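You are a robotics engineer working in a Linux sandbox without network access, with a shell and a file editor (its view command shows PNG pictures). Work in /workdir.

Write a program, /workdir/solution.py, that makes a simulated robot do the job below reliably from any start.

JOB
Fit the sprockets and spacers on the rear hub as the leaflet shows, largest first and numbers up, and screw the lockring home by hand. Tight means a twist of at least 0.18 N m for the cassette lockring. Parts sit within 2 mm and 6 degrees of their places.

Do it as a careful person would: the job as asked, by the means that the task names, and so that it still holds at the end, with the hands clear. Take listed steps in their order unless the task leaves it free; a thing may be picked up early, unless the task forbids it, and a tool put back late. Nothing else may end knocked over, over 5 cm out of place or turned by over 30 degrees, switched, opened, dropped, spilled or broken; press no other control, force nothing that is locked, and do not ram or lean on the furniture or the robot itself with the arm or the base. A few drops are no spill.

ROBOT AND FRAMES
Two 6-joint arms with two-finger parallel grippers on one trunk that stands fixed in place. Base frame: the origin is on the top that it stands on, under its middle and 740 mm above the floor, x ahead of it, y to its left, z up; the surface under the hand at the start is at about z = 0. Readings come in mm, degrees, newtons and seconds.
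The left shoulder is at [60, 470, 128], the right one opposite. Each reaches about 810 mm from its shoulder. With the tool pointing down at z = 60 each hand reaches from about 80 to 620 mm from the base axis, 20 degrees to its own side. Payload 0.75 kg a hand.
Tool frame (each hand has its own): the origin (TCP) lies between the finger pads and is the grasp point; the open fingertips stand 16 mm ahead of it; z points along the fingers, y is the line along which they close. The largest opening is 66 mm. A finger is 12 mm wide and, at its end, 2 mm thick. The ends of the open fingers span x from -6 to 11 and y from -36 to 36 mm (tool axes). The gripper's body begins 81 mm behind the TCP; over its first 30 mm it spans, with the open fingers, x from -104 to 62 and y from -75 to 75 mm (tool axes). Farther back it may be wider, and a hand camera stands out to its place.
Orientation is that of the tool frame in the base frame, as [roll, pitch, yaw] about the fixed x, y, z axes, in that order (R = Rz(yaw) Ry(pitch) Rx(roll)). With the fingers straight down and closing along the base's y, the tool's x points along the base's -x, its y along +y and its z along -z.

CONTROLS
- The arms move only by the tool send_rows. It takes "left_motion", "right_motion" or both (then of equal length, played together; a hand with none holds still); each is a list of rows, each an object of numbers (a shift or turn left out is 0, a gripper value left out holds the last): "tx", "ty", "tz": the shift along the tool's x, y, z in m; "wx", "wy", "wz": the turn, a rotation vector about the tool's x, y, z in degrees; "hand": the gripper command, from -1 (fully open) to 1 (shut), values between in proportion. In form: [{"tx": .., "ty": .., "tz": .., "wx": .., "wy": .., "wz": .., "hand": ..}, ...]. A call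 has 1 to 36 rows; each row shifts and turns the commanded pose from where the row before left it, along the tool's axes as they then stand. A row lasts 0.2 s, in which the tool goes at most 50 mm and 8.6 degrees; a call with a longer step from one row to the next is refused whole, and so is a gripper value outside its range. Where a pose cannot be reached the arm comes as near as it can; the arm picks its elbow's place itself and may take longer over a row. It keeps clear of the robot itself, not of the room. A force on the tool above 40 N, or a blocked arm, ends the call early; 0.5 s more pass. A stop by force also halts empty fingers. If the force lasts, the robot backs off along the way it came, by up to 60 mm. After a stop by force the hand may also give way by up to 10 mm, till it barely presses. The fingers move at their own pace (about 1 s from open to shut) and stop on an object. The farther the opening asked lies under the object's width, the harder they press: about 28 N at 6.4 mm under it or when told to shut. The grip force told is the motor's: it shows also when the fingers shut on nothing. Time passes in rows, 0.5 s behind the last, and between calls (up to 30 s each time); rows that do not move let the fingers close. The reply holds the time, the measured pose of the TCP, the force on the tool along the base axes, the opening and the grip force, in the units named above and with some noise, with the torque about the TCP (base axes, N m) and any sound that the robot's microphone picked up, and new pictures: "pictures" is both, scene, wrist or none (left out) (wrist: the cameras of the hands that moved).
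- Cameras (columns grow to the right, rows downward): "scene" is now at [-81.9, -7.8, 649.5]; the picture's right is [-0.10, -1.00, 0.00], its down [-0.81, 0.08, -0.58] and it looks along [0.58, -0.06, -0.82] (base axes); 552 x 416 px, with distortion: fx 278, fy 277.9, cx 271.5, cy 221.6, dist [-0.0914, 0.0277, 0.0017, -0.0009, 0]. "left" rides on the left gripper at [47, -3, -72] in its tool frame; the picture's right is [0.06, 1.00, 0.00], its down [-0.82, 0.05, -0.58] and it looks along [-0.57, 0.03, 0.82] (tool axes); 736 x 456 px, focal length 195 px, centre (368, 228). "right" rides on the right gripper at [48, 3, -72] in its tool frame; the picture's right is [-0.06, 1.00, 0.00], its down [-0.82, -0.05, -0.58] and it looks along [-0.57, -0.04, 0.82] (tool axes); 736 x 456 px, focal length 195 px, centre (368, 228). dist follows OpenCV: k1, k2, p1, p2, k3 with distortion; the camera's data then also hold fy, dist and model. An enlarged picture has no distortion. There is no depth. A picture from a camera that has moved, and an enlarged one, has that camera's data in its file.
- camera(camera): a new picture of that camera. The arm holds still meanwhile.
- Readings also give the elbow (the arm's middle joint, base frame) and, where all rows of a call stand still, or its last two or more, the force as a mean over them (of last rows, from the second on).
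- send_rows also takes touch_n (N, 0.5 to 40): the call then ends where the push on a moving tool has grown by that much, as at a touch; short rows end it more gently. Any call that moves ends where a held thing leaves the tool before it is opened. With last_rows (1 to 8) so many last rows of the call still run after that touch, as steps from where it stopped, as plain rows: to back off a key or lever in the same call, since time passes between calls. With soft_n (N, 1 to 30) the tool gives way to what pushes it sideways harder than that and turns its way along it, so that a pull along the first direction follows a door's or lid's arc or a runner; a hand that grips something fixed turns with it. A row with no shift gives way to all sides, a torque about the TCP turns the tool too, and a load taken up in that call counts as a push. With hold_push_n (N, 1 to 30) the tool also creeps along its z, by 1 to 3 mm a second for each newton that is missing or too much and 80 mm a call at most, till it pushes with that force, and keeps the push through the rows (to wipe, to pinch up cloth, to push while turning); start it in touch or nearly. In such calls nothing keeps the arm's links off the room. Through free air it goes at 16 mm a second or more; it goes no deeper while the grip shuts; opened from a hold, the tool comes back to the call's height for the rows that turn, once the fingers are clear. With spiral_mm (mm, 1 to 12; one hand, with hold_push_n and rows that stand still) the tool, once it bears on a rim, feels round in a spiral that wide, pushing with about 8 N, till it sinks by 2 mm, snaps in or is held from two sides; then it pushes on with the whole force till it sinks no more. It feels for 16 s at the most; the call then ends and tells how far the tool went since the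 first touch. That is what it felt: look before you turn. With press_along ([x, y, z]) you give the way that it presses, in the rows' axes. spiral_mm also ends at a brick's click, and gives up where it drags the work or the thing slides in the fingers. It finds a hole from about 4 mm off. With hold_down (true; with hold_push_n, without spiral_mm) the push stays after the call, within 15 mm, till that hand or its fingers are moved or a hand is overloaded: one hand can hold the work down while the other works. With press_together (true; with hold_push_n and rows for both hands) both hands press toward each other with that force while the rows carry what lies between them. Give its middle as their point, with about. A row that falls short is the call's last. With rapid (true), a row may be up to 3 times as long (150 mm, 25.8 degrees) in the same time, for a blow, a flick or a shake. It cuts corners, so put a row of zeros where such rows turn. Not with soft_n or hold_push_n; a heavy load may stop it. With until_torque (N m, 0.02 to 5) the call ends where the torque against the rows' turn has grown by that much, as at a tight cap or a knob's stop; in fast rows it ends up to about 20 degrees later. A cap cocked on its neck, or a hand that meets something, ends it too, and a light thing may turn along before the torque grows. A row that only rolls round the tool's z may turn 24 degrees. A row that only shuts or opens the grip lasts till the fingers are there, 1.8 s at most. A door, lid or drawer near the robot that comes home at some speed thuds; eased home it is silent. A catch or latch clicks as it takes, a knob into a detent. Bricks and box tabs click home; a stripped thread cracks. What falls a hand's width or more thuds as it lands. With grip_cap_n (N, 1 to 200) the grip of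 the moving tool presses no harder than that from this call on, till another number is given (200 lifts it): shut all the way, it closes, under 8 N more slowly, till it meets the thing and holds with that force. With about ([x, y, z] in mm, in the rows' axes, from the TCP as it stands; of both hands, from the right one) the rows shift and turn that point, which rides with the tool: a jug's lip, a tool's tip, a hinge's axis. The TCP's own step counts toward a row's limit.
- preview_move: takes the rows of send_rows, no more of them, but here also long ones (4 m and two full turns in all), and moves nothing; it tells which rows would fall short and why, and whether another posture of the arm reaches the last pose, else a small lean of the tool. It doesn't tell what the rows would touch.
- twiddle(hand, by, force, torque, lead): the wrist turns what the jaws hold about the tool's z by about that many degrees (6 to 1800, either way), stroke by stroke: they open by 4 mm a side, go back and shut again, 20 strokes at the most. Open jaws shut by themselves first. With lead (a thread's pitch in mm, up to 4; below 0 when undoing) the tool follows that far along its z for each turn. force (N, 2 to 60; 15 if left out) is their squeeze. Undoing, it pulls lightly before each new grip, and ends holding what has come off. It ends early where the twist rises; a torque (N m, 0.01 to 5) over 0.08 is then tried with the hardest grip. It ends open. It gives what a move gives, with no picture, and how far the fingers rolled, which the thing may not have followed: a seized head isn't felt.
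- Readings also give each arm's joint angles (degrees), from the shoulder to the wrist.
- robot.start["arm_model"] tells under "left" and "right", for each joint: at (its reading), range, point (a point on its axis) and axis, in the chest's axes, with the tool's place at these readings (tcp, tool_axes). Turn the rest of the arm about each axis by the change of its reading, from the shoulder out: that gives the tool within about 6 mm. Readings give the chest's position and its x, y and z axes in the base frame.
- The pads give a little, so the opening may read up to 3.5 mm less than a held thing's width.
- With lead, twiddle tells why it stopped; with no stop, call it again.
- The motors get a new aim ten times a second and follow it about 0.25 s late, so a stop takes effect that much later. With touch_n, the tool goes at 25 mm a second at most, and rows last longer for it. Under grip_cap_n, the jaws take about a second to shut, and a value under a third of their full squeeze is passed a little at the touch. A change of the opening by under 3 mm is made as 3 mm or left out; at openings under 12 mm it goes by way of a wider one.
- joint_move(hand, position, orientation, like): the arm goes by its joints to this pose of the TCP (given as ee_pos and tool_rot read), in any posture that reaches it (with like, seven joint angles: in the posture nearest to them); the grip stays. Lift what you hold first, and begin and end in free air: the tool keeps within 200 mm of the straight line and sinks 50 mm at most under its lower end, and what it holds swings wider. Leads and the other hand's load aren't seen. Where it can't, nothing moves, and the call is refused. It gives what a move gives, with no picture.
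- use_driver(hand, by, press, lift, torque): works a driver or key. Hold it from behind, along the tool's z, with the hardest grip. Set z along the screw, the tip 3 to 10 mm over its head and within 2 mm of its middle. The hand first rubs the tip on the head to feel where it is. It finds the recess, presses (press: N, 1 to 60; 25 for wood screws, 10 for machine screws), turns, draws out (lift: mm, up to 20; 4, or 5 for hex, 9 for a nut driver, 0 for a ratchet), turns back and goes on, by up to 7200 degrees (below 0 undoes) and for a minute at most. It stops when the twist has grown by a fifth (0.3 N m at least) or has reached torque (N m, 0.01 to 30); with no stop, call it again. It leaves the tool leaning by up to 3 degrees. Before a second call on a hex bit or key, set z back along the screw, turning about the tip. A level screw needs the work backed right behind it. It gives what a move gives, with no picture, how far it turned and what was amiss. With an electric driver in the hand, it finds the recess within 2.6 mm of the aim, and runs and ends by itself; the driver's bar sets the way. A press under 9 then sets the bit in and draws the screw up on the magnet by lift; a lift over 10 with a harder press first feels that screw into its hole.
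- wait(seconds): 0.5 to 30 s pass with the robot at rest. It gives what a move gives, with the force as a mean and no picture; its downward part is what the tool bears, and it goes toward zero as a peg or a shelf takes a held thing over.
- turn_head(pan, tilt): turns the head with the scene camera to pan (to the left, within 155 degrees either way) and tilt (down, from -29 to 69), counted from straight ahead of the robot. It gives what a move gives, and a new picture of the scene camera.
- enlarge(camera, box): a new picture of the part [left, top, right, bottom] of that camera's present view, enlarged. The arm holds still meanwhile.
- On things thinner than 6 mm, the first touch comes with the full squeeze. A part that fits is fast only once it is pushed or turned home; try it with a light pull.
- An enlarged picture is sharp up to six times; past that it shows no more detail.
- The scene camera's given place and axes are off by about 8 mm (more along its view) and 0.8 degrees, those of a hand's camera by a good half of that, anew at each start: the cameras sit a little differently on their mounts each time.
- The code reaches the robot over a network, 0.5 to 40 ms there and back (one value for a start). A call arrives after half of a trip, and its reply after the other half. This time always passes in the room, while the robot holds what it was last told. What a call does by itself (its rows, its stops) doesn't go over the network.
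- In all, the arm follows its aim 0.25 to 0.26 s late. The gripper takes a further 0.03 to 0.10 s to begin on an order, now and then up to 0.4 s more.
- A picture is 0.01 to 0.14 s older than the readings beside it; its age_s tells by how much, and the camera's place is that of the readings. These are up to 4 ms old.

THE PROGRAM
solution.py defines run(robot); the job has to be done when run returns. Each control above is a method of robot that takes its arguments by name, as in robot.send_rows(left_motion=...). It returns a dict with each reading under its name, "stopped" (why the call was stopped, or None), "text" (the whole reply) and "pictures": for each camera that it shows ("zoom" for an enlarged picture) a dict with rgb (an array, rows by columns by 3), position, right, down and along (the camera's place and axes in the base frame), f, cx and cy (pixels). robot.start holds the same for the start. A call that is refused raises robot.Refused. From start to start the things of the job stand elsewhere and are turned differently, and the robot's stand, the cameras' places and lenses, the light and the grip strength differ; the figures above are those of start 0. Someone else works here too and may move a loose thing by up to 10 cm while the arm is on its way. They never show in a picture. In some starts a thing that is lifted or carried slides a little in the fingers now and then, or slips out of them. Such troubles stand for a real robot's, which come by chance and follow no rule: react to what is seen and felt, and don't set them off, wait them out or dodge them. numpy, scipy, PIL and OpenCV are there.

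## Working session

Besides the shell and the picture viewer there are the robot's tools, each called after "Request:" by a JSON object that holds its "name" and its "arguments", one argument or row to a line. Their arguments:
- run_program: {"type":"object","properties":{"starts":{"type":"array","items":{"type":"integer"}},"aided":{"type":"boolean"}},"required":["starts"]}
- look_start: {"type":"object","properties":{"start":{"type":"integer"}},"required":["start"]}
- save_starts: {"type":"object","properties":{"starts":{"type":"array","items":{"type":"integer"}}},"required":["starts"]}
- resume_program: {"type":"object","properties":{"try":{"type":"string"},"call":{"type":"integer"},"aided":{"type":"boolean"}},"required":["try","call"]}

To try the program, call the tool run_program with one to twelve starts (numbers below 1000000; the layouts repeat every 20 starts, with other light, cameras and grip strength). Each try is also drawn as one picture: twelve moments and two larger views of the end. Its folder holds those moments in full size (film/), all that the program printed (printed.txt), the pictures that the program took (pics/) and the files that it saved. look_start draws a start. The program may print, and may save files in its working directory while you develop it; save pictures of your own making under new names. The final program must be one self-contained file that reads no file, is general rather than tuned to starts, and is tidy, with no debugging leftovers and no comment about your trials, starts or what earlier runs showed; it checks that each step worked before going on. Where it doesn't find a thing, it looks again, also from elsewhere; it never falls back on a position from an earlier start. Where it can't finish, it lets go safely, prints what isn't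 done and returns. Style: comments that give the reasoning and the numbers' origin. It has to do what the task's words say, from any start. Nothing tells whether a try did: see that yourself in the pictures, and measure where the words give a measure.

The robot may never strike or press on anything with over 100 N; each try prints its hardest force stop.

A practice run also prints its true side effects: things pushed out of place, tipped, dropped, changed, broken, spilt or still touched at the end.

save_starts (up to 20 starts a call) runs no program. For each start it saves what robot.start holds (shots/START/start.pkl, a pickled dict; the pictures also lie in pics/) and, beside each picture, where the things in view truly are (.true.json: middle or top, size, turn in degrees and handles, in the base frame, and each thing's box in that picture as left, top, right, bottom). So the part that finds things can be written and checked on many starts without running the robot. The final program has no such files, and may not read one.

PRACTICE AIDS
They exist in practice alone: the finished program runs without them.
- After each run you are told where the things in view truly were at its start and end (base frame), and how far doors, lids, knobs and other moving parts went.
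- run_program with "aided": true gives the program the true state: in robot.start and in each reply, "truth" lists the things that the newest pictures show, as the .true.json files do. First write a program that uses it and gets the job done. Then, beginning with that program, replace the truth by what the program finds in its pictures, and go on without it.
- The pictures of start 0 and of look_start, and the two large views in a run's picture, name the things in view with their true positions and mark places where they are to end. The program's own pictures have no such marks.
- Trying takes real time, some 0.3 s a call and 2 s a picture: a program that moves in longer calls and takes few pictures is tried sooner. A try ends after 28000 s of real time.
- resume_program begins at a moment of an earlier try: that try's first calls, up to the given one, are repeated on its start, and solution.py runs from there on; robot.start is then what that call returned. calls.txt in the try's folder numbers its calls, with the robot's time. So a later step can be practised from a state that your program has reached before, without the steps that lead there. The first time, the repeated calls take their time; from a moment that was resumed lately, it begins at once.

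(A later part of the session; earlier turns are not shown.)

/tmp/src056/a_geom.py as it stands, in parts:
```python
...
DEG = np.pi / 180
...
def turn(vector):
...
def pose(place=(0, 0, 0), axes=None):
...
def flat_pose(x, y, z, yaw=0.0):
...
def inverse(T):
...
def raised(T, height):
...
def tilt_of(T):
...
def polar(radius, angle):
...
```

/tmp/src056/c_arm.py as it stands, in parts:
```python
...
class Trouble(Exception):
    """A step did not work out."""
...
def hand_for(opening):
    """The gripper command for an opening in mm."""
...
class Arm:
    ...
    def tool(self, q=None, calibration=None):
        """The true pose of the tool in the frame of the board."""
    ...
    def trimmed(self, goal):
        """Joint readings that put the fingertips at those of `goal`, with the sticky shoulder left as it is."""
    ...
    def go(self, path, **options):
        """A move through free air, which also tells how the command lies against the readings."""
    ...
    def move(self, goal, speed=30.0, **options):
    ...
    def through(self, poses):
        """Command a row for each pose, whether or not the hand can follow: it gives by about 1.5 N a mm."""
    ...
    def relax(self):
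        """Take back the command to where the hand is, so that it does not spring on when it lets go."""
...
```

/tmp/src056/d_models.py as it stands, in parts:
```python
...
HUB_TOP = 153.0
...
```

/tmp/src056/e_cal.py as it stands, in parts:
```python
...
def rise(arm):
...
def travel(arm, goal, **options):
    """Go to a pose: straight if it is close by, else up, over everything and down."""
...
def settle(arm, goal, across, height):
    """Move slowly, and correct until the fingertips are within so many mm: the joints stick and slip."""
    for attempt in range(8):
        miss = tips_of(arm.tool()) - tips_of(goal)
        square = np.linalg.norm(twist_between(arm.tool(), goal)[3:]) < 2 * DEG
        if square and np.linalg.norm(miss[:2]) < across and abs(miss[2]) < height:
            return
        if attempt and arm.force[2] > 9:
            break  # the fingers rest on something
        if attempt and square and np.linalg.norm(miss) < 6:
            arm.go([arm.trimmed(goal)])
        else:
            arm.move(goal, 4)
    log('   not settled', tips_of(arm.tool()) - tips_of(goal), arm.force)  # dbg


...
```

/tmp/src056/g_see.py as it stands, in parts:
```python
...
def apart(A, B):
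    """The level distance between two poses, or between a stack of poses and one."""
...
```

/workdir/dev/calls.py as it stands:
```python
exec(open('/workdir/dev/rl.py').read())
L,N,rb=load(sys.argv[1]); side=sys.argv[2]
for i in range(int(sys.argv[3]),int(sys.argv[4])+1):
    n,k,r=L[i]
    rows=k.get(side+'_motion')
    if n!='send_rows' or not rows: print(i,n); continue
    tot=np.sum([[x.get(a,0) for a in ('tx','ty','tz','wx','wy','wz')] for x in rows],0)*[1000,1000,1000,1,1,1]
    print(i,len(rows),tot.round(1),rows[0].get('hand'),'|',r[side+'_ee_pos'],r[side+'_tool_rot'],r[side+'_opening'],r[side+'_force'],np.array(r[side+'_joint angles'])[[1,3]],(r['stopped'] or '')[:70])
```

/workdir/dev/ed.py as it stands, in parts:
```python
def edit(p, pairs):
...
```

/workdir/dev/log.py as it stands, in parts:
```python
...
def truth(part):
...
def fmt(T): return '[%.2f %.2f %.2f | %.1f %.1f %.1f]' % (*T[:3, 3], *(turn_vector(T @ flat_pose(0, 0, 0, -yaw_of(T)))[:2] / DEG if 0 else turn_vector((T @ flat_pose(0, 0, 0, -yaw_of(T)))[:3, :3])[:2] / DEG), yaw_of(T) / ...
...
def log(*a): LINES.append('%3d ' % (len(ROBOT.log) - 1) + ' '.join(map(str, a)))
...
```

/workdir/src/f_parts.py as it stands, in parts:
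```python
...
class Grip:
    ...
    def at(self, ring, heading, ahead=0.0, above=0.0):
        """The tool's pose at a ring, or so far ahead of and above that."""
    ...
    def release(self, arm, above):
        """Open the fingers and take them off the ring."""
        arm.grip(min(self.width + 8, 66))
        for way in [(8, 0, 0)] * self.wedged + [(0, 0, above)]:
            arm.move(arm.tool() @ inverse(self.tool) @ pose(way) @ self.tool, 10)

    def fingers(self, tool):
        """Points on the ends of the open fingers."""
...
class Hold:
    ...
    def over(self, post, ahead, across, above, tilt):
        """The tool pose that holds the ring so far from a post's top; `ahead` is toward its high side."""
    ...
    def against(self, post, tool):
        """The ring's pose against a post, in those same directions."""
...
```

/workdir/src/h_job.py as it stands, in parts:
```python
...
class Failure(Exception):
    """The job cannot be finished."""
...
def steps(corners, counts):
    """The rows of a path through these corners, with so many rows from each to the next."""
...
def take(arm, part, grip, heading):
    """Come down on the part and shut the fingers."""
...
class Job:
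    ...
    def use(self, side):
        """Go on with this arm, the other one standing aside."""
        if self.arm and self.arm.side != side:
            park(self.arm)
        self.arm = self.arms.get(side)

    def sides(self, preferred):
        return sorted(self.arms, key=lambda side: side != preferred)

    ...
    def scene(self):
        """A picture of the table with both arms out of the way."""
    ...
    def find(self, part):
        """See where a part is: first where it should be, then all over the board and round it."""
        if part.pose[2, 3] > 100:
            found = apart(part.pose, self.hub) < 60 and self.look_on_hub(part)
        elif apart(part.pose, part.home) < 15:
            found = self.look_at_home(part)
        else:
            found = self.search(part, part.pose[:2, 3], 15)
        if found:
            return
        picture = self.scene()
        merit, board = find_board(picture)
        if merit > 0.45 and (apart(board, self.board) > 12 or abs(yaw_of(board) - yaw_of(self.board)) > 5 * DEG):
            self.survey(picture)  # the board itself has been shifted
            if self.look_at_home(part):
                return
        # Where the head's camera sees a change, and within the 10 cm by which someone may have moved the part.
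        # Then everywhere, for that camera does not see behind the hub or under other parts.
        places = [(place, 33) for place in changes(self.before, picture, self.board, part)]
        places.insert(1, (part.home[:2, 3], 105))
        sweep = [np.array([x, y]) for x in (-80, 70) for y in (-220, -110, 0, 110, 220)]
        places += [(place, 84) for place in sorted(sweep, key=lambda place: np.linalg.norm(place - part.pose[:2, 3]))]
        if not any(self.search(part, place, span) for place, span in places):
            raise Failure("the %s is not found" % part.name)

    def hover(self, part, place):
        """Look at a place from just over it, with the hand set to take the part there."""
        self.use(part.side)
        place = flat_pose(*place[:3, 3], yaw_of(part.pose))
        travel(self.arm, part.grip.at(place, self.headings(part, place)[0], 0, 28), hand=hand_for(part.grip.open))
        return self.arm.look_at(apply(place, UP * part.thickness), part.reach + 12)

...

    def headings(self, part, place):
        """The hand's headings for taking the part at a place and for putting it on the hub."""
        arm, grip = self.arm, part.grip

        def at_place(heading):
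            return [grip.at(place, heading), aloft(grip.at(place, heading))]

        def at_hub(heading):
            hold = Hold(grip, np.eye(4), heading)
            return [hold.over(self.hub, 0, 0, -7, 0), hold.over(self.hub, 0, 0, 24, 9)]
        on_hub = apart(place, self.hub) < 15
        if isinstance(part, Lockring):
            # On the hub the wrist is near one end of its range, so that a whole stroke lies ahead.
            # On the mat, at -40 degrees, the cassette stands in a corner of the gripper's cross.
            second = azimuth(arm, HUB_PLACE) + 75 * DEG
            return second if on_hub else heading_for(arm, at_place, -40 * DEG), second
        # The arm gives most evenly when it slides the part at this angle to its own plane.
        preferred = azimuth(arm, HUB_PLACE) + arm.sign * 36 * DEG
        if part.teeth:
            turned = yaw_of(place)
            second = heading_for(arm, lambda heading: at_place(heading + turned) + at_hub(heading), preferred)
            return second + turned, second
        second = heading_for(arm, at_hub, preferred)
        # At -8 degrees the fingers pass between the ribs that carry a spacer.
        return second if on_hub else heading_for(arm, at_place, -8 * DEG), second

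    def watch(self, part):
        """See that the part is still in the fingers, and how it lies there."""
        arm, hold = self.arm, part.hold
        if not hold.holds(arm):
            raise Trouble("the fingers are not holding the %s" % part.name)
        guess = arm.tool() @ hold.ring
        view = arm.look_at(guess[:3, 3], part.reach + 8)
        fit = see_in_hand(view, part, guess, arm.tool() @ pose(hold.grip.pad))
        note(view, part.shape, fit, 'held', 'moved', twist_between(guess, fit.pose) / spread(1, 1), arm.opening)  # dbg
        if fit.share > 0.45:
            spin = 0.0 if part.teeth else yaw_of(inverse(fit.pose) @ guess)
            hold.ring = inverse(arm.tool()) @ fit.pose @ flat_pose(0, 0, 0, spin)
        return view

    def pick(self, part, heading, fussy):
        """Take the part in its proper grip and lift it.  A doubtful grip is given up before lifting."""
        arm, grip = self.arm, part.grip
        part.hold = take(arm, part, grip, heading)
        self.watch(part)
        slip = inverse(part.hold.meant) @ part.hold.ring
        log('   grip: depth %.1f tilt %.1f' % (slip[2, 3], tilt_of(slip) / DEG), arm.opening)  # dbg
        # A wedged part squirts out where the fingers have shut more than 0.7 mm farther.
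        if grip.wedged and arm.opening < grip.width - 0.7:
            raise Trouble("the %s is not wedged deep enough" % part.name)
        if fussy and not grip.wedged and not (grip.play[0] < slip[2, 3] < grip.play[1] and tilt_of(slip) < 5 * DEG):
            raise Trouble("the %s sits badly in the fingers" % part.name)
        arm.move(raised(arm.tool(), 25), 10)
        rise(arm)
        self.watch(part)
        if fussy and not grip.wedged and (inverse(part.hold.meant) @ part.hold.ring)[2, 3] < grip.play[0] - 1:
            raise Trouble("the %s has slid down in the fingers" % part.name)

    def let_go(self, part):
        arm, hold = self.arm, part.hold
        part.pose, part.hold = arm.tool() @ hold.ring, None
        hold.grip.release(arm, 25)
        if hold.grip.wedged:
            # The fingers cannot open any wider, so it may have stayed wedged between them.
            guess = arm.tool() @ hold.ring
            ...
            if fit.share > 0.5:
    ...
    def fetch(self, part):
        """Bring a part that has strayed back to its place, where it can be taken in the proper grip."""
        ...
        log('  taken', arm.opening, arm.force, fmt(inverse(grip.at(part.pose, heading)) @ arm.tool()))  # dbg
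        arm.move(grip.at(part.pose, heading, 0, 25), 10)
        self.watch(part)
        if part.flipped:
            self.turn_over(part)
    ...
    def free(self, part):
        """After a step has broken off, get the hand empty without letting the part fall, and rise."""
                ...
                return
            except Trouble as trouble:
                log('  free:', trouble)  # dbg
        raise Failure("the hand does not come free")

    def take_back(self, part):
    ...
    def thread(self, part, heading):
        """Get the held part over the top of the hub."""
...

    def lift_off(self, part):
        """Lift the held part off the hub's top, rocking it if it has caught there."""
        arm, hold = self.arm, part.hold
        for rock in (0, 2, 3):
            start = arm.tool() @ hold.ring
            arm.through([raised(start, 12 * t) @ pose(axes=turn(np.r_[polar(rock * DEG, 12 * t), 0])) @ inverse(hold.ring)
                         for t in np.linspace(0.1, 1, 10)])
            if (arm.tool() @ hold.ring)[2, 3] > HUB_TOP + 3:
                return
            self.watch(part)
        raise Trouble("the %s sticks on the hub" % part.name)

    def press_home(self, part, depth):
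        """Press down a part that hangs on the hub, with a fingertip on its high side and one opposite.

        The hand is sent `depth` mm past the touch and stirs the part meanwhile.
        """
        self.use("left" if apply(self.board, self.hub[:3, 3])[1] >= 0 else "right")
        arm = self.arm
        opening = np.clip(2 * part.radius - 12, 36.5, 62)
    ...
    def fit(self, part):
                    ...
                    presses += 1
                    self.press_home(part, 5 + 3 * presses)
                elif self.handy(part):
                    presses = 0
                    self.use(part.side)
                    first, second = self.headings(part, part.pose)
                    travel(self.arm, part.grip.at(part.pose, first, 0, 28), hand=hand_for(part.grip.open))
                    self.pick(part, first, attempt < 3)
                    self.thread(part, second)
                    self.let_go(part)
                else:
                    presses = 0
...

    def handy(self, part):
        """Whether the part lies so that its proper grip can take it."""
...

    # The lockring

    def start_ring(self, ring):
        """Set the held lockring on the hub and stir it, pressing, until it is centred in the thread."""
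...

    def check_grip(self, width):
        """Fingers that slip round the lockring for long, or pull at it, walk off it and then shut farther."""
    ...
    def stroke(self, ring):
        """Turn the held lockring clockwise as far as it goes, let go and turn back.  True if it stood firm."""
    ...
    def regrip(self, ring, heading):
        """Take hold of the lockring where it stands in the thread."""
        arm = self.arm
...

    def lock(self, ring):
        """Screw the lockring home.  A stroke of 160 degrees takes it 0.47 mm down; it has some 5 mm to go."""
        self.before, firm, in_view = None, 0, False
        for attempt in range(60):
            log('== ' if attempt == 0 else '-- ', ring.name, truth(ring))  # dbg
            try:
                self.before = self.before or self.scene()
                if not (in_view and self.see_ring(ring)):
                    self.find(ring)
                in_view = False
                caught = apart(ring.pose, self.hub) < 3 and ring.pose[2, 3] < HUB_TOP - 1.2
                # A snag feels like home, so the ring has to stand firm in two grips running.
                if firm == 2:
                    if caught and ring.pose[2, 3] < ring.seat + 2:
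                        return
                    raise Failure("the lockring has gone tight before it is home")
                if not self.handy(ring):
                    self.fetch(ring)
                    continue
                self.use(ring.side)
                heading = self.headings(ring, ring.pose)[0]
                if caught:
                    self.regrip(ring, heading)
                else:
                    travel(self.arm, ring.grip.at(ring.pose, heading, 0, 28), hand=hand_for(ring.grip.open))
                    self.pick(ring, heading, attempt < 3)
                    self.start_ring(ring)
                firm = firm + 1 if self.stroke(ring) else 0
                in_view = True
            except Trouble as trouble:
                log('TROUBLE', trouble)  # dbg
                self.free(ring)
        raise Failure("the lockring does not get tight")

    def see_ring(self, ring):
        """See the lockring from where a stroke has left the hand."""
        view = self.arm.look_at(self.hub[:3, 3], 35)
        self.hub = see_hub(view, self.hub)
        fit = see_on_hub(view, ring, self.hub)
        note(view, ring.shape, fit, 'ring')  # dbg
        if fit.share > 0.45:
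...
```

```bash
cd /workdir && grep -n "" runs/057_start86/lines.txt | sed -n '/== *collared/,$p' | cut -c1-200 | head -40; echo; grep -n "" runs/057_start75/lines.txt | sed -n '/== *lockring/,$p' | cut -c1-200 | head -50
```

```text
185:264 ==  collared sprocket TRUE (-65 -210 51 y0 t0)
186:269  located  [-64.21 -209.23 49.23 | 0.0 0.1 0.0] sh 0.86
187:276  held     [-63.75 -208.82 49.57 | 0.5 0.7 0.3] sh 0.72 moved [0.47 0.41 1.57 0.52 0.66 0.31] 45.6
188:276    grip: depth 1.6 tilt 1.0 45.6
189:279  held     [-65.06 -209.00 180.88 | 0.1 0.3 0.6] sh 0.53 moved [-0.14 -0.1   0.36 -0.76 -0.18 -0.07] 45.6
190:281   attempt 
191:283  held     [30.40 1.45 162.25 | 3.6 -5.7 0.2] sh 0.75 moved [ 0.1   0.39 -0.19  0.85  0.7   0.13] 45.6
192:283  hub      [32.81 1.50 152.99 | -0.0 0.0 -0.1] sh 0.70
193:284   press  [-2.30 0.08 0.88 | 0.3 -7.5 0.0] [-2.8  0.  -4.   7. ] [ 4.1 10.8  3.7]
194:285   press  [-1.30 0.44 1.29 | 0.4 -7.4 0.1] [ 2.1  0.  -4.   7. ] [ -7.4 -15.4  -0.7]
195:286   press  [-0.68 0.62 0.87 | 0.1 -5.9 0.2] [ 4.   -0.05 -4.    6.  ] [-11.  -19.2   2.4]
196:287   press  [-0.50 0.78 0.86 | -0.0 -4.5 0.3] [ 5.28 -0.32 -4.    4.5 ] [-11.3 -20.6   1.2]
197:288   press  [0.92 0.52 -1.01 | 0.5 -2.7 -0.1] [ 6.38 -0.77 -4.    3.  ] [-10.5 -19.7  -1.8]
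198:289   press  [0.99 0.59 -1.50 | 0.3 -1.4 0.0] [ 6.5  -0.92 -4.    1.5 ] [-11.  -18.3  -2.5]
199:290   press  [0.84 0.38 -2.22 | 0.6 -0.5 -0.0] [ 0.99  0.59 -7.    0.  ] [-0.4 -1.9  3.9]
200:291   press  [0.92 0.44 -2.43 | 1.0 -0.9 0.0] [  0.84   0.38 -11.     0.  ] [ -6.1 -13.2   0.6]
201:292   press  [0.98 0.50 -2.54 | 1.0 -1.0 -0.1] [  0.92   0.44 -15.     0.  ] [ -6.5 -13.8   1.6]
202:293  held     [32.68 2.15 150.45 | -0.8 2.4 0.3] sh 0.92 moved [-0.81 -0.21  0.   -2.15  2.93  0.32] 45.6
203:293   on [0.15 0.65 -2.55 | 0.3 2.5 0.3]
204:295 --  collared sprocket TRUE (30 7 155 y1 t11)
205:297  hub      [32.80 1.54 153.00 | -0.0 0.0 0.1] sh 0.68
206:297  SEATED   [32.74 1.71 148.40 | 0.1 -1.0 -0.5] sh 0.16 149
207:297  anyhow   [31.97 6.52 153.22 | -10.3 -1.1 0.6] sh 0.71 False TRUE (30 7 155 y1 t11)
208:297 TROUBLE the right arm finds no posture
209:297 --  collared sprocket TRUE (30 7 155 y1 t11)
210:299  hub      [32.70 1.81 152.99 | -0.0 0.0 0.1] sh 0.64
211:299  SEATED   [32.67 1.88 149.28 | -0.2 -0.2 -0.2] sh 0.18 149
212:299  anyhow   [31.84 6.68 153.46 | -10.5 -1.5 0.6] sh 0.75 False TRUE (30 7 155 y1 t11)
213:299 TROUBLE the right arm finds no posture
214:299 --  collared sprocket TRUE (30 7 155 y1 t11)
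215:301  hub      [32.84 1.80 153.01 | -0.0 -0.0 -0.1] sh 0.70
216:301  SEATED   [32.62 2.08 148.75 | -0.9 -0.5 -0.7] sh 0.13 149
217:301  anyhow   [31.99 6.83 153.25 | -10.4 -1.4 0.6] sh 0.68 False TRUE (30 7 155 y1 t11)
218:301 TROUBLE the right arm finds no posture
219:301 --  collared sprocket TRUE (30 7 155 y1 t11)
220:303  hub      [32.60 1.57 153.01 | -0.0 0.0 0.1] sh 0.70
221:303  SEATED   [32.63 1.72 148.57 | 0.2 -0.6 -0.3] sh 0.15 149
222:303  anyhow   [31.74 6.57 153.48 | -10.3 -1.3 0.5] sh 0.70 False TRUE (30 7 155 y1 t11)
223:303 TROUBLE the right arm finds no posture
224:303 --  collared sprocket TRUE (30 7 155 y1 t11)

177:265 ==  lockring TRUE (-82 0 37 y0 t0)
178:270  located  [-81.19 0.49 29.88 | -0.1 -0.0 0.0] sh 0.75
179:282  held     [-80.80 0.69 29.85 | -0.4 -0.6 0.0] sh 0.82 moved [ 0.39  0.2  -0.15 -0.4  -0.61 -0.  ] 37.8
180:282    grip: depth 0.5 tilt 0.6 37.8
181:285  held     [-81.73 1.86 172.68 | 0.4 -0.1 0.2] sh 0.81 moved [-0.12  0.54  0.52  0.64  0.45 -0.  ] 37.8
182:288  held     [31.04 2.09 158.15 | 0.2 -0.1 59.3] sh 0.88 moved [ 0.27 -0.12 -0.47 -0.04 -0.17  0.  ] 37.8
183:295 TROUBLE the left arm was stopped: stopped in row 3 (left hand): the force on the tool passed its limit at 40 N (the readings are from after the stop); the commanded pose is now the measured on
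184:296  held     [31.21 1.56 154.25 | 0.6 -0.6 59.1] sh 0.86 moved [ 0.57 -0.38  0.03 -0.69 -0.77  0.  ] 37.7
185:297   free: the left arm cannot reach that far
186:298 --  lockring TRUE (31 0 158 y67 t0)
187:300  hub      [31.13 0.73 153.00 | 0.0 -0.0 0.0] sh 0.49
188:300  SEATED   [31.40 0.72 150.97 | -0.2 -0.1 -0.0] sh 0.85 147
189:306   grip  [ 31.33   0.91 161.15]
190:308   turned  -160 [-8.9 12.4 -0.8] [-0.41, -0.23, 0.02] 37.8
191:311 --  lockring TRUE (31 0 158 y268 t0)
192:312  hub      [30.98 0.75 152.99 | -0.0 0.0 -0.0] sh 0.31
193:312  ring     [31.39 1.03 151.01 | 0.1 -0.3 -0.0] sh 0.87
194:314   grip  [ 31.79   0.2  161.06]
195:316   turned  -159 [  9.3 -12.7   7.7] [0.38, 0.27, 0.06] 37.7
196:319 --  lockring TRUE (31 0 157 y108 t0)
197:320  hub      [31.47 0.92 152.99 | -0.0 0.0 0.1] sh 0.44
198:320  ring     [31.47 0.95 150.31 | 0.0 -0.2 -0.0] sh 0.81
199:325   grip  [ 31.3    0.73 159.54]
200:327   turned  -159 [-0.4 -1.1 -0.2] [-0.28, -0.25, 0.06] 37.4
201:330 --  lockring TRUE (31 0 157 y-53 t0)
202:331  hub      [31.32 0.74 153.00 | 0.0 0.0 0.1] sh 0.40
203:331  ring     [31.36 0.81 149.82 | 0.1 -0.1 0.0] sh 0.83
204:333   grip  [ 30.55   0.87 159.56]
205:335   turned  -160 [-9.  12.7 -7.2] [-0.26, -0.32, 0.04] 37.8
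206:338 --  lockring TRUE (30 1 156 y148 t0)
207:339  hub      [30.68 1.65 153.00 | -0.0 0.0 -0.0] sh 0.41
208:339  ring     [30.58 1.64 149.65 | 0.1 -0.3 0.0] sh 0.87
209:347    not settled [0.82 0.21 0.93] [-1.4  1.5 -3.1]
210:347   grip  [ 31.39   1.85 160.08]
211:349   turned  -160 [-10.9  13.1  -9.3] [-0.28, -0.21, 0.05] 37.7
212:352 --  lockring TRUE (30 1 156 y-12 t0)
213:353  hub      [30.66 1.69 153.00 | -0.0 -0.0 0.0] sh 0.45
214:353  ring     [30.72 1.76 148.93 | 0.3 -0.3 0.0] sh 0.85
215:355   grip  [ 30.48   1.9  159.05]
216:356 TROUBLE the fingers have missed the lockring
217:357   free: the left arm cannot reach that far
218:358 --  lockring TRUE (30 1 156 y-12 t0)
219:360  hub      [30.62 1.79 152.99 | -0.0 0.0 0.0] sh 0.70
220:360  SEATED   [30.61 1.79 148.82 | -0.0 0.1 0.0] sh 0.81 147
221:369    not settled [ 0.42 -0.43  0.74] [-7.8 11.2 -4.3]
222:369   grip  [ 31.03   1.36 159.06]
223:371   turned  -160 [-5.2  7.  -0.6] [-0.18, -0.21, 0.09] 37.4
224:374 --  lockring TRUE (30 1 155 y188 t0)
225:375  hub      [30.49 1.86 153.01 | -0.0 -0.0 0.1] sh 0.31
226:375  ring     [30.78 1.94 148.22 | 0.2 -0.3 0.0] sh 0.82
```

```bash
cd /workdir && for d in runs/05[2-7]_start*; do f=$d/lines.txt; [ -f $f ] || continue; echo -n "$(basename $d) "; sed -n '/== *lockring/,$p' $f | awk '/ down /{printf "D(%s,%s,%s) ", $3,$4,$5; n=0} / ring  /{ if(n<3) printf "%s ", $5; n++} /TROUBLE/{printf "T "}'; echo; done
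```

```text
052_start2 T D(the,17-tooth,sprocket) T 
053_start0 T T 
053_start3 
054_start36 D([-0.85,-0.55,-1.44) 151.56 T 151.02 150.57 
054_start40 D([0.24,-1.01,-1.98) 150.99 151.18 150.39 T 
054_start42 T T D([0.28,0.20,-1.85) 151.10 150.62 150.14 
054_start49 D([-0.92,0.04,-1.64) 150.73 150.31 150.08 
054_start51 D([0.65,-0.53,0.61) 151.85 T 151.39 151.00 
054_start55 D([-0.02,0.06,-1.62) 151.26 150.77 150.32 
055_start12 
055_start15 151.43 151.10 150.60 T T T 
055_start4 
056_start60 D([-0.54,-1.21,-1.04) 151.64 151.22 150.80 T T T T T T 
056_start61 D([0.63,-0.40,-1.07) 152.06 T 151.24 150.69 
056_start66 
056_start67 D([0.42,-0.12,-1.99) 150.58 149.95 149.65 
056_start70 D([1.05,-0.11,-1.88) 150.16 149.75 149.49 
056_start72 D([0.96,-0.32,-1.32) 151.48 150.87 150.54 
056_start74 D([-0.34,0.09,-1.63) 150.99 150.72 150.30 
056_start77 D([0.21,-0.11,-1.78) 150.17 149.80 149.16 
056_start78 D([-1.04,-0.08,-2.15) 150.56 149.81 149.43 T 
056_start79 D([0.05,-0.07,-1.57) 150.91 150.49 150.00 
057_start66 D([-1.49,0.67,-2.63) 150.28 150.00 149.65 
057_start68 D([0.57,-0.20,-1.97) 150.70 150.06 149.57 
057_start70 D([-0.36,-1.56,-0.16) 150.42 149.79 149.58 
057_start71 D([0.22,-2.46,0.65) 153.81 T 151.13 150.91 
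057_start75 T 151.01 150.31 149.82 T T 
057_start76 D([-0.10,-0.52,-1.49) 151.52 150.63 150.89 
057_start80 D([-0.00,-1.57,-1.03) 151.94 T T 
057_start86 
```

```bash
cd /workdir && python3 dev/calls.py 057_start75 left 286 298; python3 dev/calls.py 057_start80 left 279 292
```

```text
286 15 [-108.8   28.7    1.2    4.8   -4.9  -59. ] None | [371.1, 22.6, 196.1] [-173.5, 0.2, -161.7] 37.8 [-5.8, 6.8, -2.8] [37.5 40. ] 
287 4 [ 1.6  0.3 13.2 -6.   1.2  0.2] None | [371.3, 22.2, 183.1] [-179.3, -1.0, -161.5] 37.8 [-7.1, 11.1, -4.4] [46.4 26. ] 
288 enlarge
289 3 [-0.1  0.1  4.  -0.3  0.5  0.2] None | [370.3, 20.9, 179.1] [-179.5, -1.5, -161.8] 37.8 [4.2, -4.5, 3.5] [46.7 26.1] 
290 3 [-2.6  0.3 -5.2  0.5 -0.5 -0.2] None | [371.9, 21.1, 178.2] [-179.5, -1.1, -161.7] 37.8 [5.0, -7.5, 2.6] [46.8 26.2] 
291 3 [ 1.   0.2 -2.7  0.2  0.3  0.1] None | [371.6, 21.9, 187.3] [-179.0, -0.9, -161.7] 37.8 [-1.4, 2.0, -0.4] [46.7 24.5] 
292 3 [ 0.3  0.3  6.3 -0.6  0.3  0. ] None | [371.5, 21.8, 176.0] [-179.8, -1.6, -161.6] 37.7 [-2.1, 2.7, -2.7] [46.7 26.7] 
293 3 [ 1.8 -1.  -6.6  0.6 -0.5  0.3] None | [371.2, 22.0, 185.3] [-179.3, -1.1, -161.8] 37.7 [-5.9, 8.9, -3.6] [46.9 24.5] 
294 3 [-0.1  0.1  4.5 -0.3  0.4 -0.2] None | [371.8, 21.3, 185.2] [-179.0, -1.0, -161.8] 37.7 [1.2, -2.5, 2.8] [47.  24.4] 
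295 3 [-0.4  0.4  2.8 -0.3  0.2 -0.1] None | [371.1, 21.4, 179.1] [-179.6, -1.5, -161.8] 37.7 [-6.4, 9.2, -3.8] [47.  25.6] stopped in row 3 (left hand): the force on the tool passed its limit a
296 enlarge
297 4 [0 0 0 0 0 0] -0.38181818181818183 | [370.8, 22.1, 183.0] [-179.6, -1.5, -161.8] 45.6 [-7.5, 10.2, -3.3] [47.3 24.3] 
298 4 [  0.9   3.2 -21.    6.2  -1.7  -0.1] None | [369.5, 22.6, 190.9] [-174.3, -0.1, -161.7] 45.6 [9.6, -12.8, 4.6] [38.  40.1] 
279 15 [-113.5   26.8    3.     0.3   -0.6  -58.8] None | [370.6, 13.0, 197.9] [-176.6, 0.5, -158.9] 37.8 [-5.6, 8.6, -3.7] [47.8 20.4] 
280 3 [ 3.9  2.   6.3  0.6 -0.7  0.2] None | [367.4, 12.4, 178.7] [-177.4, 0.8, -159.0] 37.8 [8.9, -13.2, 4.7] [44.2 31. ] 
281 enlarge
282 3 [-1.9 -0.7  2.4 -0.3  0.4 -0.3] None | [367.9, 10.9, 176.7] [-177.1, 0.7, -158.8] 37.8 [7.2, -10.8, 3.4] [44.2 31.5] 
283 3 [-0.9  1.  -2.4 -0.1 -0.2  0.1] None | [368.2, 12.8, 183.5] [-176.9, 0.7, -158.8] 37.8 [-2.8, 5.7, -3.4] [44.  30.5] 
284 3 [ 2.9  0.1  5.3 -0.5  0.1  0.2] None | [367.3, 13.2, 183.6] [-177.1, 0.7, -158.8] 37.8 [-2.0, 3.4, -2.3] [44.  30.4] 
285 3 [ 0.  -0.5  2.2  0.  -0.   0.1] None | [367.6, 12.7, 182.9] [-177.0, 0.7, -158.8] 37.8 [4.1, -4.6, 1.6] [44.1 30.4] 
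286 3 [ 0.1 -0.1  1.5 -0.1 -0.   0. ] None | [367.7, 12.5, 182.7] [-177.0, 0.7, -158.8] 37.8 [3.0, -3.5, 2.7] [44.1 30.4] 
287 3 [ 0.1  0.   1.2 -0.1 -0.   0. ] None | [367.7, 12.1, 180.9] [-177.1, 0.8, -159.1] 37.8 [-0.1, 0.3, 0.1] [44.1 30.8] 
288 26 [-1.7  1.5  2.2  0.6  0.  -0.4] None | [367.9, 11.2, 175.8] [-176.4, 1.0, -158.8] 37.8 [8.6, -13.8, 9.4] [42.6 34.6] 
289 34 [  0.2  -0.1  -0.    0.1   0.  160. ] None | [367.3, 11.4, 175.2] [176.2, 0.3, 41.2] 37.8 [-0.7, 0.1, -4.0] [42.3 35.3] 
290 3 [-2.   1.3  0.8 -0.6  0.1 -0.1] None | [367.4, 11.3, 175.2] [176.2, 0.3, 41.2] 37.8 [0.9, -1.1, 1.2] [42.3 35.2] 
291 5 [0 0 0 0 0 0] -0.6363636363636365 | [367.4, 11.3, 175.2] [176.2, 0.3, 41.2] 53.6 [1.1, -0.9, 1.1] [42.3 35.2] 
292 10 [  -0.2    0.2    0.    -0.1   -0.  -159.9] None | [368.6, 11.4, 171.8] [-176.5, 1.4, -159.2] 53.6 [0.2, -0.5, -1.6] [42.3 35.9] 
```

```bash
cd /workdir && python3 dev/calls.py 057_start86 right 283 296; cat dev/calls.py; cat dev/x25.py; grep -h " on \[" runs/05[4-7]*/lines.txt | awk '{print $5}' | sort -n | awk '{a[NR]=$1} END{for(i=1;i<=NR;i+=int(NR/20)) printf "%s ", a[i]; print ""}'
```

```text
283 enlarge
284 9 [-9.6 -1.7  9.7 -0.7  0.3 -0.6] None | [363.3, 66.6, 169.4] [-179.2, -37.2, 18.7] 45.6 [4.1, 10.8, 3.7] [37.6 52.5] 
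285 8 [ 0.4  0.  11.5 -0.6 -0.7 -0.1] None | [364.1, 67.3, 169.8] [-179.2, -37.0, 18.8] 45.6 [-7.4, -15.4, -0.7] [37.9 51.9] 
286 6 [ 1.7 -0.   1.2 -0.1 -1.   0. ] None | [364.9, 67.7, 169.5] [-179.7, -35.5, 19.1] 45.6 [-11.0, -19.2, 2.4] [39.3 48.9] 
287 6 [ 1.3  0.3  0.8 -0.2 -1.5 -0. ] None | [365.3, 67.9, 169.6] [179.9, -34.1, 19.3] 45.6 [-11.3, -20.6, 1.2] [40.5 46.2] 
288 6 [ 1.2  0.5  0.7 -0.2 -1.5  0. ] None | [367.1, 68.2, 167.8] [-179.7, -32.3, 18.6] 45.6 [-10.5, -19.7, -1.8] [41.9 43.2] 
289 6 [ 0.4  0.3  0.2 -0.2 -1.5  0. ] None | [367.4, 68.3, 167.4] [179.9, -31.0, 18.8] 45.6 [-11.0, -18.3, -2.5] [43.3 40.4] 
290 17 [-7.4 -2.6 -1.1 -0.1 -1.5 -0.3] None | [367.6, 68.0, 166.7] [-179.9, -30.0, 18.6] 45.6 [-0.4, -1.9, 3.9] [44.  38.9] 
291 17 [-2.   0.4  3.4 -0.   0.  -0. ] None | [367.6, 68.0, 166.4] [-179.3, -30.4, 18.4] 45.6 [-6.1, -13.2, 0.6] [43.2 40.6] 
292 17 [-2.1 -0.1  3.5  0.  -0.  -0. ] None | [367.6, 68.1, 166.3] [-179.3, -30.5, 18.3] 45.6 [-6.5, -13.8, 1.6] [43.  40.9] 
293 enlarge
294 4 [0 0 0 0 0 0] -0.6303030303030301 | [368.5, 68.7, 161.9] [-179.8, -30.1, 18.8] 53.8 [-4.4, -9.7, -0.3] [43.8 40.2] 
295 7 [ 16.3  -0.  -28.3   0.6   0.4   0.5] None | [367.3, 67.7, 190.2] [-179.2, -30.1, 18.3] 53.8 [-5.3, -12.5, -5.4] [44.9 32.8] 
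296 5 [  9.5   5.2 -15.4   4.6  -1.   -6.8] -0.7212121212121212 | [369.0, 66.2, 192.6] [-179.4, -28.4, 26.7] 56.6 [7.1, 15.4, 3.4] [42.7 35.7] 
exec(open('/workdir/dev/rl.py').read())
L,N,rb=load(sys.argv[1]); side=sys.argv[2]
for i in range(int(sys.argv[3]),int(sys.argv[4])+1):
    n,k,r=L[i]
    rows=k.get(side+'_motion')
    if n!='send_rows' or not rows: print(i,n); continue
    tot=np.sum([[x.get(a,0) for a in ('tx','ty','tz','wx','wy','wz')] for x in rows],0)*[1000,1000,1000,1,1,1]
    print(i,len(rows),tot.round(1),rows[0].get('hand'),'|',r[side+'_ee_pos'],r[side+'_tool_rot'],r[side+'_opening'],r[side+'_force'],np.array(r[side+'_joint angles'])[[1,3]],(r['stopped'] or '')[:70])
def experiment(robot):
    job = Job(robot); job.survey(robot.start["pictures"]["scene"])
    rng = np.random.default_rng(int(abs(robot.start['left_ee_pos'][0]) * 1000))
    for part in job.parts:
        log('## ', part.name)
        try:
            job.find(part)
            first, second = job.headings(part, part.pose)
            travel(job.arm, part.grip.at(part.pose, first, 0, 28), hand=hand_for(part.grip.open))
            job.pick(part, first, False)
            arm, hold = job.arm, part.hold
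            post = part.post(job.hub[:3, 3], second - hold.bearing) @ flat_pose(0, 0, 0, rng.normal() * 5 * DEG)
            if isinstance(part, Lockring): post = flat_pose(*job.hub[:3, 3], second - hold.bearing)
            travel(arm, hold.over(post, 0, 0, 20, 0))
            job.hub = see_hub(job.watch(part), job.hub)
            off = rng.normal(size=2) * (0.7 if part is job.parts[0] else 1.5)
            settle(arm, hold.over(post, *off, 3, 0), 0.6, 2)
            job.let_go(part); log('RELEASED', off)
        except Trouble as t:
            log('TROUBLE', t, truth(part)); job.free(part)
        (job.lock if isinstance(part, Lockring) else job.fit)(part)
    job.use(None)
-9.24 -8.22 -7.93 -7.57 -7.30 -6.98 -6.71 -6.57 -6.26 -5.72 -5.43 -5.14 -4.74 -4.37 -4.04 -3.76 -3.52 -3.31 -3.10 -2.96 -2.70 -2.32 
```

```bash
cd /workdir && for d in runs/05[4-7]_start*; do f=$d/lines.txt; [ -f $f ] || continue; echo "$(basename $d) "; sed -n '/== *collared/,/== *lockring/p' $f | egrep " on \[|TROUBLE|pressed home|^ *[0-9]+ -- " | cut -c1-110 | head -7; sed -n '/== *collared/,/== *lockring/p' $f | grep -B2 " on \[" | grep press | cut -c1-120; done
```

```text
054_start36 
253   on [0.03 0.44 -3.47 | 0.8 0.8 0.2]
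255 --  collared sprocket TRUE (31 1 151 y0 t0)
252   press  [0.07 0.55 -3.72 | 0.6 -0.7 -0.0] [  0.37   0.61 -11.     0.  ] [-2.9 -3.3  3.7]
054_start40 
264   on [0.53 0.03 -3.45 | 0.8 1.8 -0.4]
266 --  collared sprocket TRUE (31 2 151 y0 t0)
263   press  [0.52 -0.21 -4.06 | 0.3 -0.1 -0.2] [ 0.8  -0.08 -7.    0.  ] [0.7 1.2 1.8]
054_start42 
246   on [0.43 0.11 -3.19 | 1.0 2.6 0.4]
248 --  collared sprocket TRUE (30 1 151 y0 t0)
245   press  [0.90 0.39 -3.34 | 0.2 -0.5 0.3] [ 0.9   0.36 -7.    0.  ] [-1.1 -2.2  1. ]
054_start49 
248   on [0.50 0.15 -2.97 | -0.2 2.0 -0.3]
250 --  collared sprocket TRUE (31 2 151 y0 t0)
247   press  [0.72 0.47 -3.21 | 0.0 -0.2 0.0] [ 0.86  0.35 -7.    0.  ] [-1.4 -2.  -0.8]
054_start51 
338   on [0.14 0.69 -2.96 | 0.0 2.9 0.0]
340 --  collared sprocket TRUE (30 1 151 y0 t0)
337   press  [0.33 0.61 -2.51 | 0.4 -0.7 -0.0] [  0.44   0.39 -11.     0.  ] [ -3.1 -11.2   2.9]
054_start55 
324   on [0.20 0.32 -3.96 | 1.4 -1.1 0.2]
326 --  collared sprocket TRUE (31 2 151 y0 t0)
323   press  [-0.10 0.55 -4.06 | 0.2 -0.2 0.1] [ 0.29  0.17 -7.    0.  ] [-1.8 -4.4  1.3]
055_start12 
055_start15 
658 TROUBLE the left arm cannot reach that far TRUE (31 1 158 y75 t0)
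055_start4 
666   pressed home [ 33.73  -1.61 158.47] [-4.2 -8.3  2.3]
667 --  collared sprocket TRUE (30 2 155 y5 t1)
056_start60 
253   on [0.96 0.27 -2.93 | 0.4 -3.6 0.5]
255 --  collared sprocket TRUE (31 1 151 y0 t0)
252   press  [1.99 -0.17 -3.72 | 0.1 -0.3 -0.1] [ 1.    0.35 -7.    0.  ] [ 0.9 -0.1  0.1]
056_start61 
273   on [0.21 0.45 -2.53 | 1.2 3.4 -0.2]
275 --  collared sprocket TRUE (30 1 151 y0 t0)
272   press  [0.23 0.42 -2.52 | 0.3 -0.5 -0.2] [ 0.3   0.33 -7.    0.  ] [ -2.8 -11.   -0.5]
056_start66 
056_start67 
256   on [0.33 0.29 -2.56 | 0.8 1.8 0.2]
258 --  collared sprocket TRUE (31 2 151 y1 t0)
255   press  [0.58 0.22 -2.63 | 0.3 -0.5 0.1] [ 0.59  0.16 -7.    0.  ] [-1.8 -4.   2.8]
056_start70 
262 TROUBLE the collared sprocket does not go on
274 --  collared sprocket TRUE (-65 -208 51 y0 t0)
298 TROUBLE the collared sprocket does not go on
309 --  collared sprocket TRUE (-65 -211 51 y1 t0)
329   on [0.56 0.52 -3.31 | -0.9 0.4 0.0]
331 --  collared sprocket TRUE (30 2 151 y0 t0)
328   press  [0.61 0.35 -3.94 | -0.1 -0.3 -0.1] [ 0.88  0.06 -7.    0.  ] [-0.6 -1.6 -1.5]
056_start72 
261   on [0.41 0.41 -3.56 | 0.3 0.4 0.2]
263 --  collared sprocket TRUE (31 2 151 y0 t0)
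260   press  [0.18 0.61 -3.51 | 0.6 -0.8 0.2] [ -0.18   0.49 -11.     0.  ] [-0.8 -2.2  1.8]
056_start74 
281 TROUBLE the collared sprocket does not go on
293 --  collared sprocket TRUE (-66 -211 51 y3 t0)
317   on [0.21 -0.53 -2.14 | -0.8 5.4 -0.4]
319 --  collared sprocket TRUE (31 1 151 y0 t0)
316   press  [1.28 -0.24 -3.06 | 0.1 -0.4 -0.2] [ 1.    0.03 -7.    0.  ] [ 0.1 -3.1 -0.9]
056_start77 
241   on [0.61 0.36 -3.17 | 1.4 0.5 0.1]
243 --  collared sprocket TRUE (30 1 151 y0 t0)
240   press  [0.85 0.38 -3.40 | -0.1 -0.5 0.3] [ 0.66  0.43 -7.    0.  ] [-2.2 -5.6  2.6]
056_start78 
289   on [0.43 0.41 -2.87 | 0.6 1.8 -0.1]
291 --  collared sprocket TRUE (30 1 151 y0 t0)
288   press  [0.33 0.45 -3.18 | -0.0 -0.3 -0.0] [ 0.35  0.26 -7.    0.  ] [-3.3 -7.7  2.2]
056_start79 
324 TROUBLE the collared sprocket does not go on
336 --  collared sprocket TRUE (-66 -210 51 y-1 t0)
357   on [-0.41 0.14 -2.91 | 0.3 2.3 0.2]
359 --  collared sprocket TRUE (31 1 151 y0 t0)
356   press  [-0.14 0.33 -2.69 | 0.3 -0.3 0.2] [ 0.45  0.02 -7.    0.  ] [-0.3 -3.  -0.2]
057_start66 
245 TROUBLE the collared sprocket sits badly in the fingers
249 --  collared sprocket TRUE (-65 -210 51 y0 t0)
257 TROUBLE the collared sprocket sits badly in the fingers
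261 --  collared sprocket TRUE (-64 -211 51 y0 t0)
298   on [0.13 0.34 -3.36 | -0.2 1.5 -0.1]
300 --  collared sprocket TRUE (31 2 151 y0 t0)
297   press  [0.32 0.31 -3.71 | 0.3 -0.1 0.0] [ 0.52  0.49 -7.    0.  ] [-1.4 -4.3 -1.4]
057_start68 
265   on [0.62 0.05 -2.30 | 0.8 2.2 0.1]
267 --  collared sprocket TRUE (31 2 151 y0 t0)
264   press  [1.46 0.19 -2.54 | 0.2 -0.5 0.3] [ 1.   -0.07 -7.    0.  ] [1.2 6.6 3.2]
057_start70 
257   on [-0.34 -0.25 -3.22 | 0.3 1.3 0.0]
259 --  collared sprocket TRUE (30 0 151 y0 t0)
256   press  [-0.15 -0.16 -3.68 | 0.2 -0.5 0.0] [ 0.78 -0.23 -7.    0.  ] [-1.  -3.5 -0.2]
057_start71 
257   on [0.55 0.01 -4.14 | -0.2 0.8 0.3]
259 --  collared sprocket TRUE (30 2 151 y0 t0)
256   press  [0.27 0.05 -4.39 | 0.1 -0.2 0.1] [ 0.63 -0.17 -7.    0.  ] [-1.5 -3.9  1. ]
057_start75 
261   on [-0.21 0.02 -4.04 | 1.2 0.9 0.4]
263 --  collared sprocket TRUE (31 1 151 y0 t0)
260   press  [0.22 -0.07 -3.92 | 0.5 -0.3 0.1] [ 0.81  0.54 -7.    0.  ] [-3.2 -6.5 -2.7]
057_start76 
254   on [-0.30 0.28 -3.11 | 0.7 0.1 0.7]
256 --  collared sprocket TRUE (31 2 151 y0 t0)
253   press  [0.35 -0.20 -3.52 | 0.7 -0.7 0.4] [ -0.04  -0.03 -11.     0.  ] [-4.2 -7.8  0.8]
057_start80 
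258   on [0.00 0.06 -3.09 | 1.0 3.1 0.3]
260 --  collared sprocket TRUE (31 2 151 y0 t0)
257   press  [0.14 -0.23 -3.36 | 0.6 -0.7 0.1] [  0.21   0.1  -11.     0.  ] [-4.7 -8.4  1.7]
057_start86 
293   on [0.15 0.65 -2.55 | 0.3 2.5 0.3]
295 --  collared sprocket TRUE (30 7 155 y1 t11)
297 TROUBLE the right arm finds no posture
297 --  collared sprocket TRUE (30 7 155 y1 t11)
299 TROUBLE the right arm finds no posture
299 --  collared sprocket TRUE (30 7 155 y1 t11)
301 TROUBLE the right arm finds no posture
292   press  [0.98 0.50 -2.54 | 1.0 -1.0 -0.1] [  0.92   0.44 -15.     0.  ] [ -6.5 -13.8   1.6]
```

```bash
cd /workdir && cp -r src /tmp/src057 && sed -n 296,308p src/h_job.py && cat > /tmp/e.py <<'EOF'
exec(open('/workdir/dev/ed.py').read())
edit('f_parts.py', [("        arm.grip(min(self.width + 8, 66))\n", "        arm.grip(self.open)\n")])
edit('e_cal.py', [("""            arm.go([arm.trimmed(goal)])
""", """            arm.go([arm.trimmed(raised(goal, 0.7 * miss[2] * (abs(miss[2]) < height)))])
""")])
edit('h_job.py', [
("self.headings(part, place)[0], 0, 28), hand", "self.headings(self.arm, part, place)[0], 0, 28), hand"),
('''    def headings(self, part, place):
        """The hand's headings for taking the part at a place and for putting it on the hub."""
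        arm, grip = self.arm, part.grip
''', '''    def headings(self, arm, part, place):
        """The hand's headings for taking the part at a place and for putting it on the hub."""
        grip = part.grip
'''),
('''    def watch(self, part):
''', '''    def ready(self, part):
        """Change to an arm that can take the part in its proper grip.  Returns its headings, or None if none can."""
        near = min(apart(part.pose, self.hub), apart(part.pose, part.home)) < 7
        if near and tilt_of(part.pose) < 12 * DEG and not part.flipped:
            for side in self.sides(part.side):
                try:
                    headings = self.headings(self.arms[side], part, part.pose)
                except Trouble:
                    continue
                self.use(side)
                return headings
        return None

    def watch(self, part):
'''),
('''        arm, grip = self.arm, part.grip
        part.hold = take(arm, part, grip, heading)
        self.watch(part)
''', '''        arm, grip = self.arm, part.grip
        travel(arm, grip.at(part.pose, heading, 0, 28), hand=hand_for(grip.open))
        part.hold = take(arm, part, grip, heading)
        self.watch(part)
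'''),
('''        arm.move(raised(arm.tool(), 25), 10)
        rise(arm)
        self.watch(part)
''', '''        if part.pose[2, 3] > 100:
            self.lift_off(part)
        else:
            arm.move(raised(arm.tool(), 25), 10)
        rise(arm)
        self.watch(part)
'''),
('''        part.pose, part.hold = arm.tool() @ hold.ring, None
        hold.grip.release(arm, 25)
''', '''        part.pose, part.hold = arm.tool() @ hold.ring, None
        arm.relax()
        hold.grip.release(arm, 25)
'''),
('''        arm.move(grip.at(part.pose, heading, 0, 25), 10)
        self.watch(part)
''', '''        if part.pose[2, 3] > 100:
            self.lift_off(part)
        arm.move(grip.at(part.pose, heading, 0, 25), 10)
        self.watch(part)
'''),
(('    def lift_off(self, part):', '    def press_home('), '''    def lift_off(self, part):
        """Lift the held part off the hub, rocking it if it has caught there.

        The hand is sent 12 mm ahead at a time.  That pulls with some 18 N, and the loose vise weighs 25.
        """
        arm, hold, rocks = self.arm, part.hold, [0, 2, 3]
        while rocks:
            start = arm.tool() @ hold.ring
            arm.through([raised(start, 12 * t) @ pose(axes=turn(np.r_[polar(rocks[0] * DEG, 12 * t), 0]))
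                         @ inverse(hold.ring) for t in np.linspace(0.1, 1, 10)])
            self.watch(part)
            height = (arm.tool() @ hold.ring)[2, 3]
            if height < start[2, 3] + 3:
                rocks.pop(0)
            elif height > HUB_TOP + 3:
                return
        raise Trouble("the %s sticks on the hub" % part.name)

'''),
(('''                    self.press_home(part, 5 + 3 * presses)
''', '''            except Trouble as trouble:
                log('TROUBLE', trouble)  # dbg
                self.free(part)
        raise Failure("the %s does not get onto'''), '''                    self.press_home(part, 5 + 3 * presses)
                    continue
                presses, headings = 0, self.ready(part)
                if headings:
                    self.pick(part, headings[0], attempt < 3)
                    self.thread(part, headings[1])
                    self.let_go(part)
                else:
                    self.fetch(part)
'''),
(('    def handy(self, part):', '    # The lockring'), ''),
(('    def start_ring(self, ring):', '    def check_grip('), '''    def poise_ring(self, ring, heading):
        """Bring the held lockring just over the thread."""
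        arm, hold = self.arm, ring.hold
        post = flat_pose(*self.hub[:3, 3], heading - hold.bearing)
        travel(arm, hold.over(post, 0, 0, 6, 0))
        self.watch(ring)
        # The wrist turns it about its own axis, so it has to sit square in the fingers.
        if tilt_of(inverse(hold.meant) @ hold.ring) > 5 * DEG:
            raise Trouble("the lockring has slid askew in the fingers")
        # Its height matters little, and far out the elbow slips by 5 mm at a time.
        settle(arm, hold.over(post, 0, 0, 6, 0), 0.5, 4.5)

    def start_ring(self, ring, heading):
        """Press the held lockring down and stir it, so that it centres in the thread."""
        arm, hold = self.arm, ring.hold
        post = flat_pose(*self.hub[:3, 3], heading - hold.bearing)
        height = hold.against(post, arm.tool())[2, 3]
        corners = [(0, 0, height), (0, 0, -4), (1.5, 0, -5), (0, 1.5, -5), (-1.5, 0, -5), (0, -1.5, -5), (0, 0, -5)]
        arm.through([hold.over(post, *row, 0) for row in steps(corners, [14, 2, 2, 2, 2, 2])])
        log('  down ', fmt(hold.against(post, arm.tool())), arm.force)  # dbg

'''),
('''        """Take hold of the lockring where it stands in the thread."""''', '''        """Take hold of the lockring where it stands on the hub."""'''),
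(('    def lock(self, ring):', '    def see_ring('), '''    def lock(self, ring):
        """Screw the lockring home.  A stroke of 160 degrees takes it 0.47 mm down; it has some 5 mm to go."""
        self.before, firm, starts, in_view = None, 0, 0, False
        for attempt in range(60):
            log('== ' if attempt == 0 else '-- ', ring.name, truth(ring))  # dbg
            try:
                self.before = self.before or self.scene()
                if not (in_view and self.see_ring(ring)):
                    self.find(ring)
                in_view, height = False, ring.pose[2, 3]
                on_hub = apart(ring.pose, self.hub) < 3 and height < HUB_TOP + 1.5 and tilt_of(ring.pose) < 6 * DEG
                # A snag feels like home, so the ring has to stand firm in two grips running.
                if firm == 2:
                    if on_hub and height < ring.seat + 2:
                        return
                    raise Failure("the lockring has gone tight before it is home")
                if on_hub:
                    ring.pose = flat_pose(*ring.pose[:3, 3])
                headings = self.ready(ring)
                if not headings:
                    self.fetch(ring)
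                    continue
                if not on_hub:
                    self.pick(ring, headings[0], attempt < 3)
                    self.poise_ring(ring, headings[1])
                    self.start_ring(ring, headings[1])
                    starts = 1
                else:
                    self.regrip(ring, headings[1])
                # The thread takes hold about 1 mm under the hub's top.  Until the ring is plainly past that,
                # it is pressed in for every stroke, and every third time it is lifted and set on afresh.
                if on_hub and height > HUB_TOP - 1.5:
                    starts += 1
                    self.watch(ring)
                    if starts % 4 == 0:
                        self.lift_off(ring)
                        self.poise_ring(ring, headings[1])
                    self.start_ring(ring, headings[1])
                firm = firm + 1 if self.stroke(ring) else 0
                in_view = True
            except Trouble as trouble:
                log('TROUBLE', trouble)  # dbg
                self.free(ring)
        raise Failure("the lockring does not get tight")

'''),
('''        arm = self.arm
        ring.pose = flat_pose(*ring.pose[:3, 3])
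        goal = ring.grip.at(ring.pose, heading)
''', '''        arm = self.arm
        goal = ring.grip.at(ring.pose, heading)
'''),
])
EOF
python3 /tmp/e.py && grep -n "handy\|headings(" src/*.py dev/x2[45].py
```

```text
        """The first pose at one of these places that the hand can bring the part to, with so many mm and degrees to spare."""
        for place, heading in itertools.product(places, sorted(range(-188, 172, 30), key=abs)):
            post = flat_pose(*place, heading * DEG - hold.bearing)
            if part.teeth and place[2] == PEG_TOP:
                if heading != -8:
                    continue
                post = flat_pose(*place)
            tool = hold.over(post, 0, 0, 3, 0)
            if (relief.clearance(tool, hold.grip.width + 8) > margin - 3
                    and reaches(arm, [tool, aloft(hold.over(post, 0, 0, 0, 7))], margin * DEG)):
                return post
        return None

src/h_job.py:120:        travel(self.arm, part.grip.at(place, self.headings(self.arm, part, place)[0], 0, 28), hand=hand_for(part.grip.open))
src/h_job.py:214:    def headings(self, arm, part, place):
src/h_job.py:246:                    headings = self.headings(self.arms[side], part, part.pose)
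dev/x24.py:12:            first, second = job.headings(part, part.pose)
dev/x24.py:26:                    if apart(part.pose, part.home) < 7 and job.handy(part): log('RECOVERED', true_pose(part, job)); break
dev/x25.py:8:            first, second = job.headings(part, part.pose)
```

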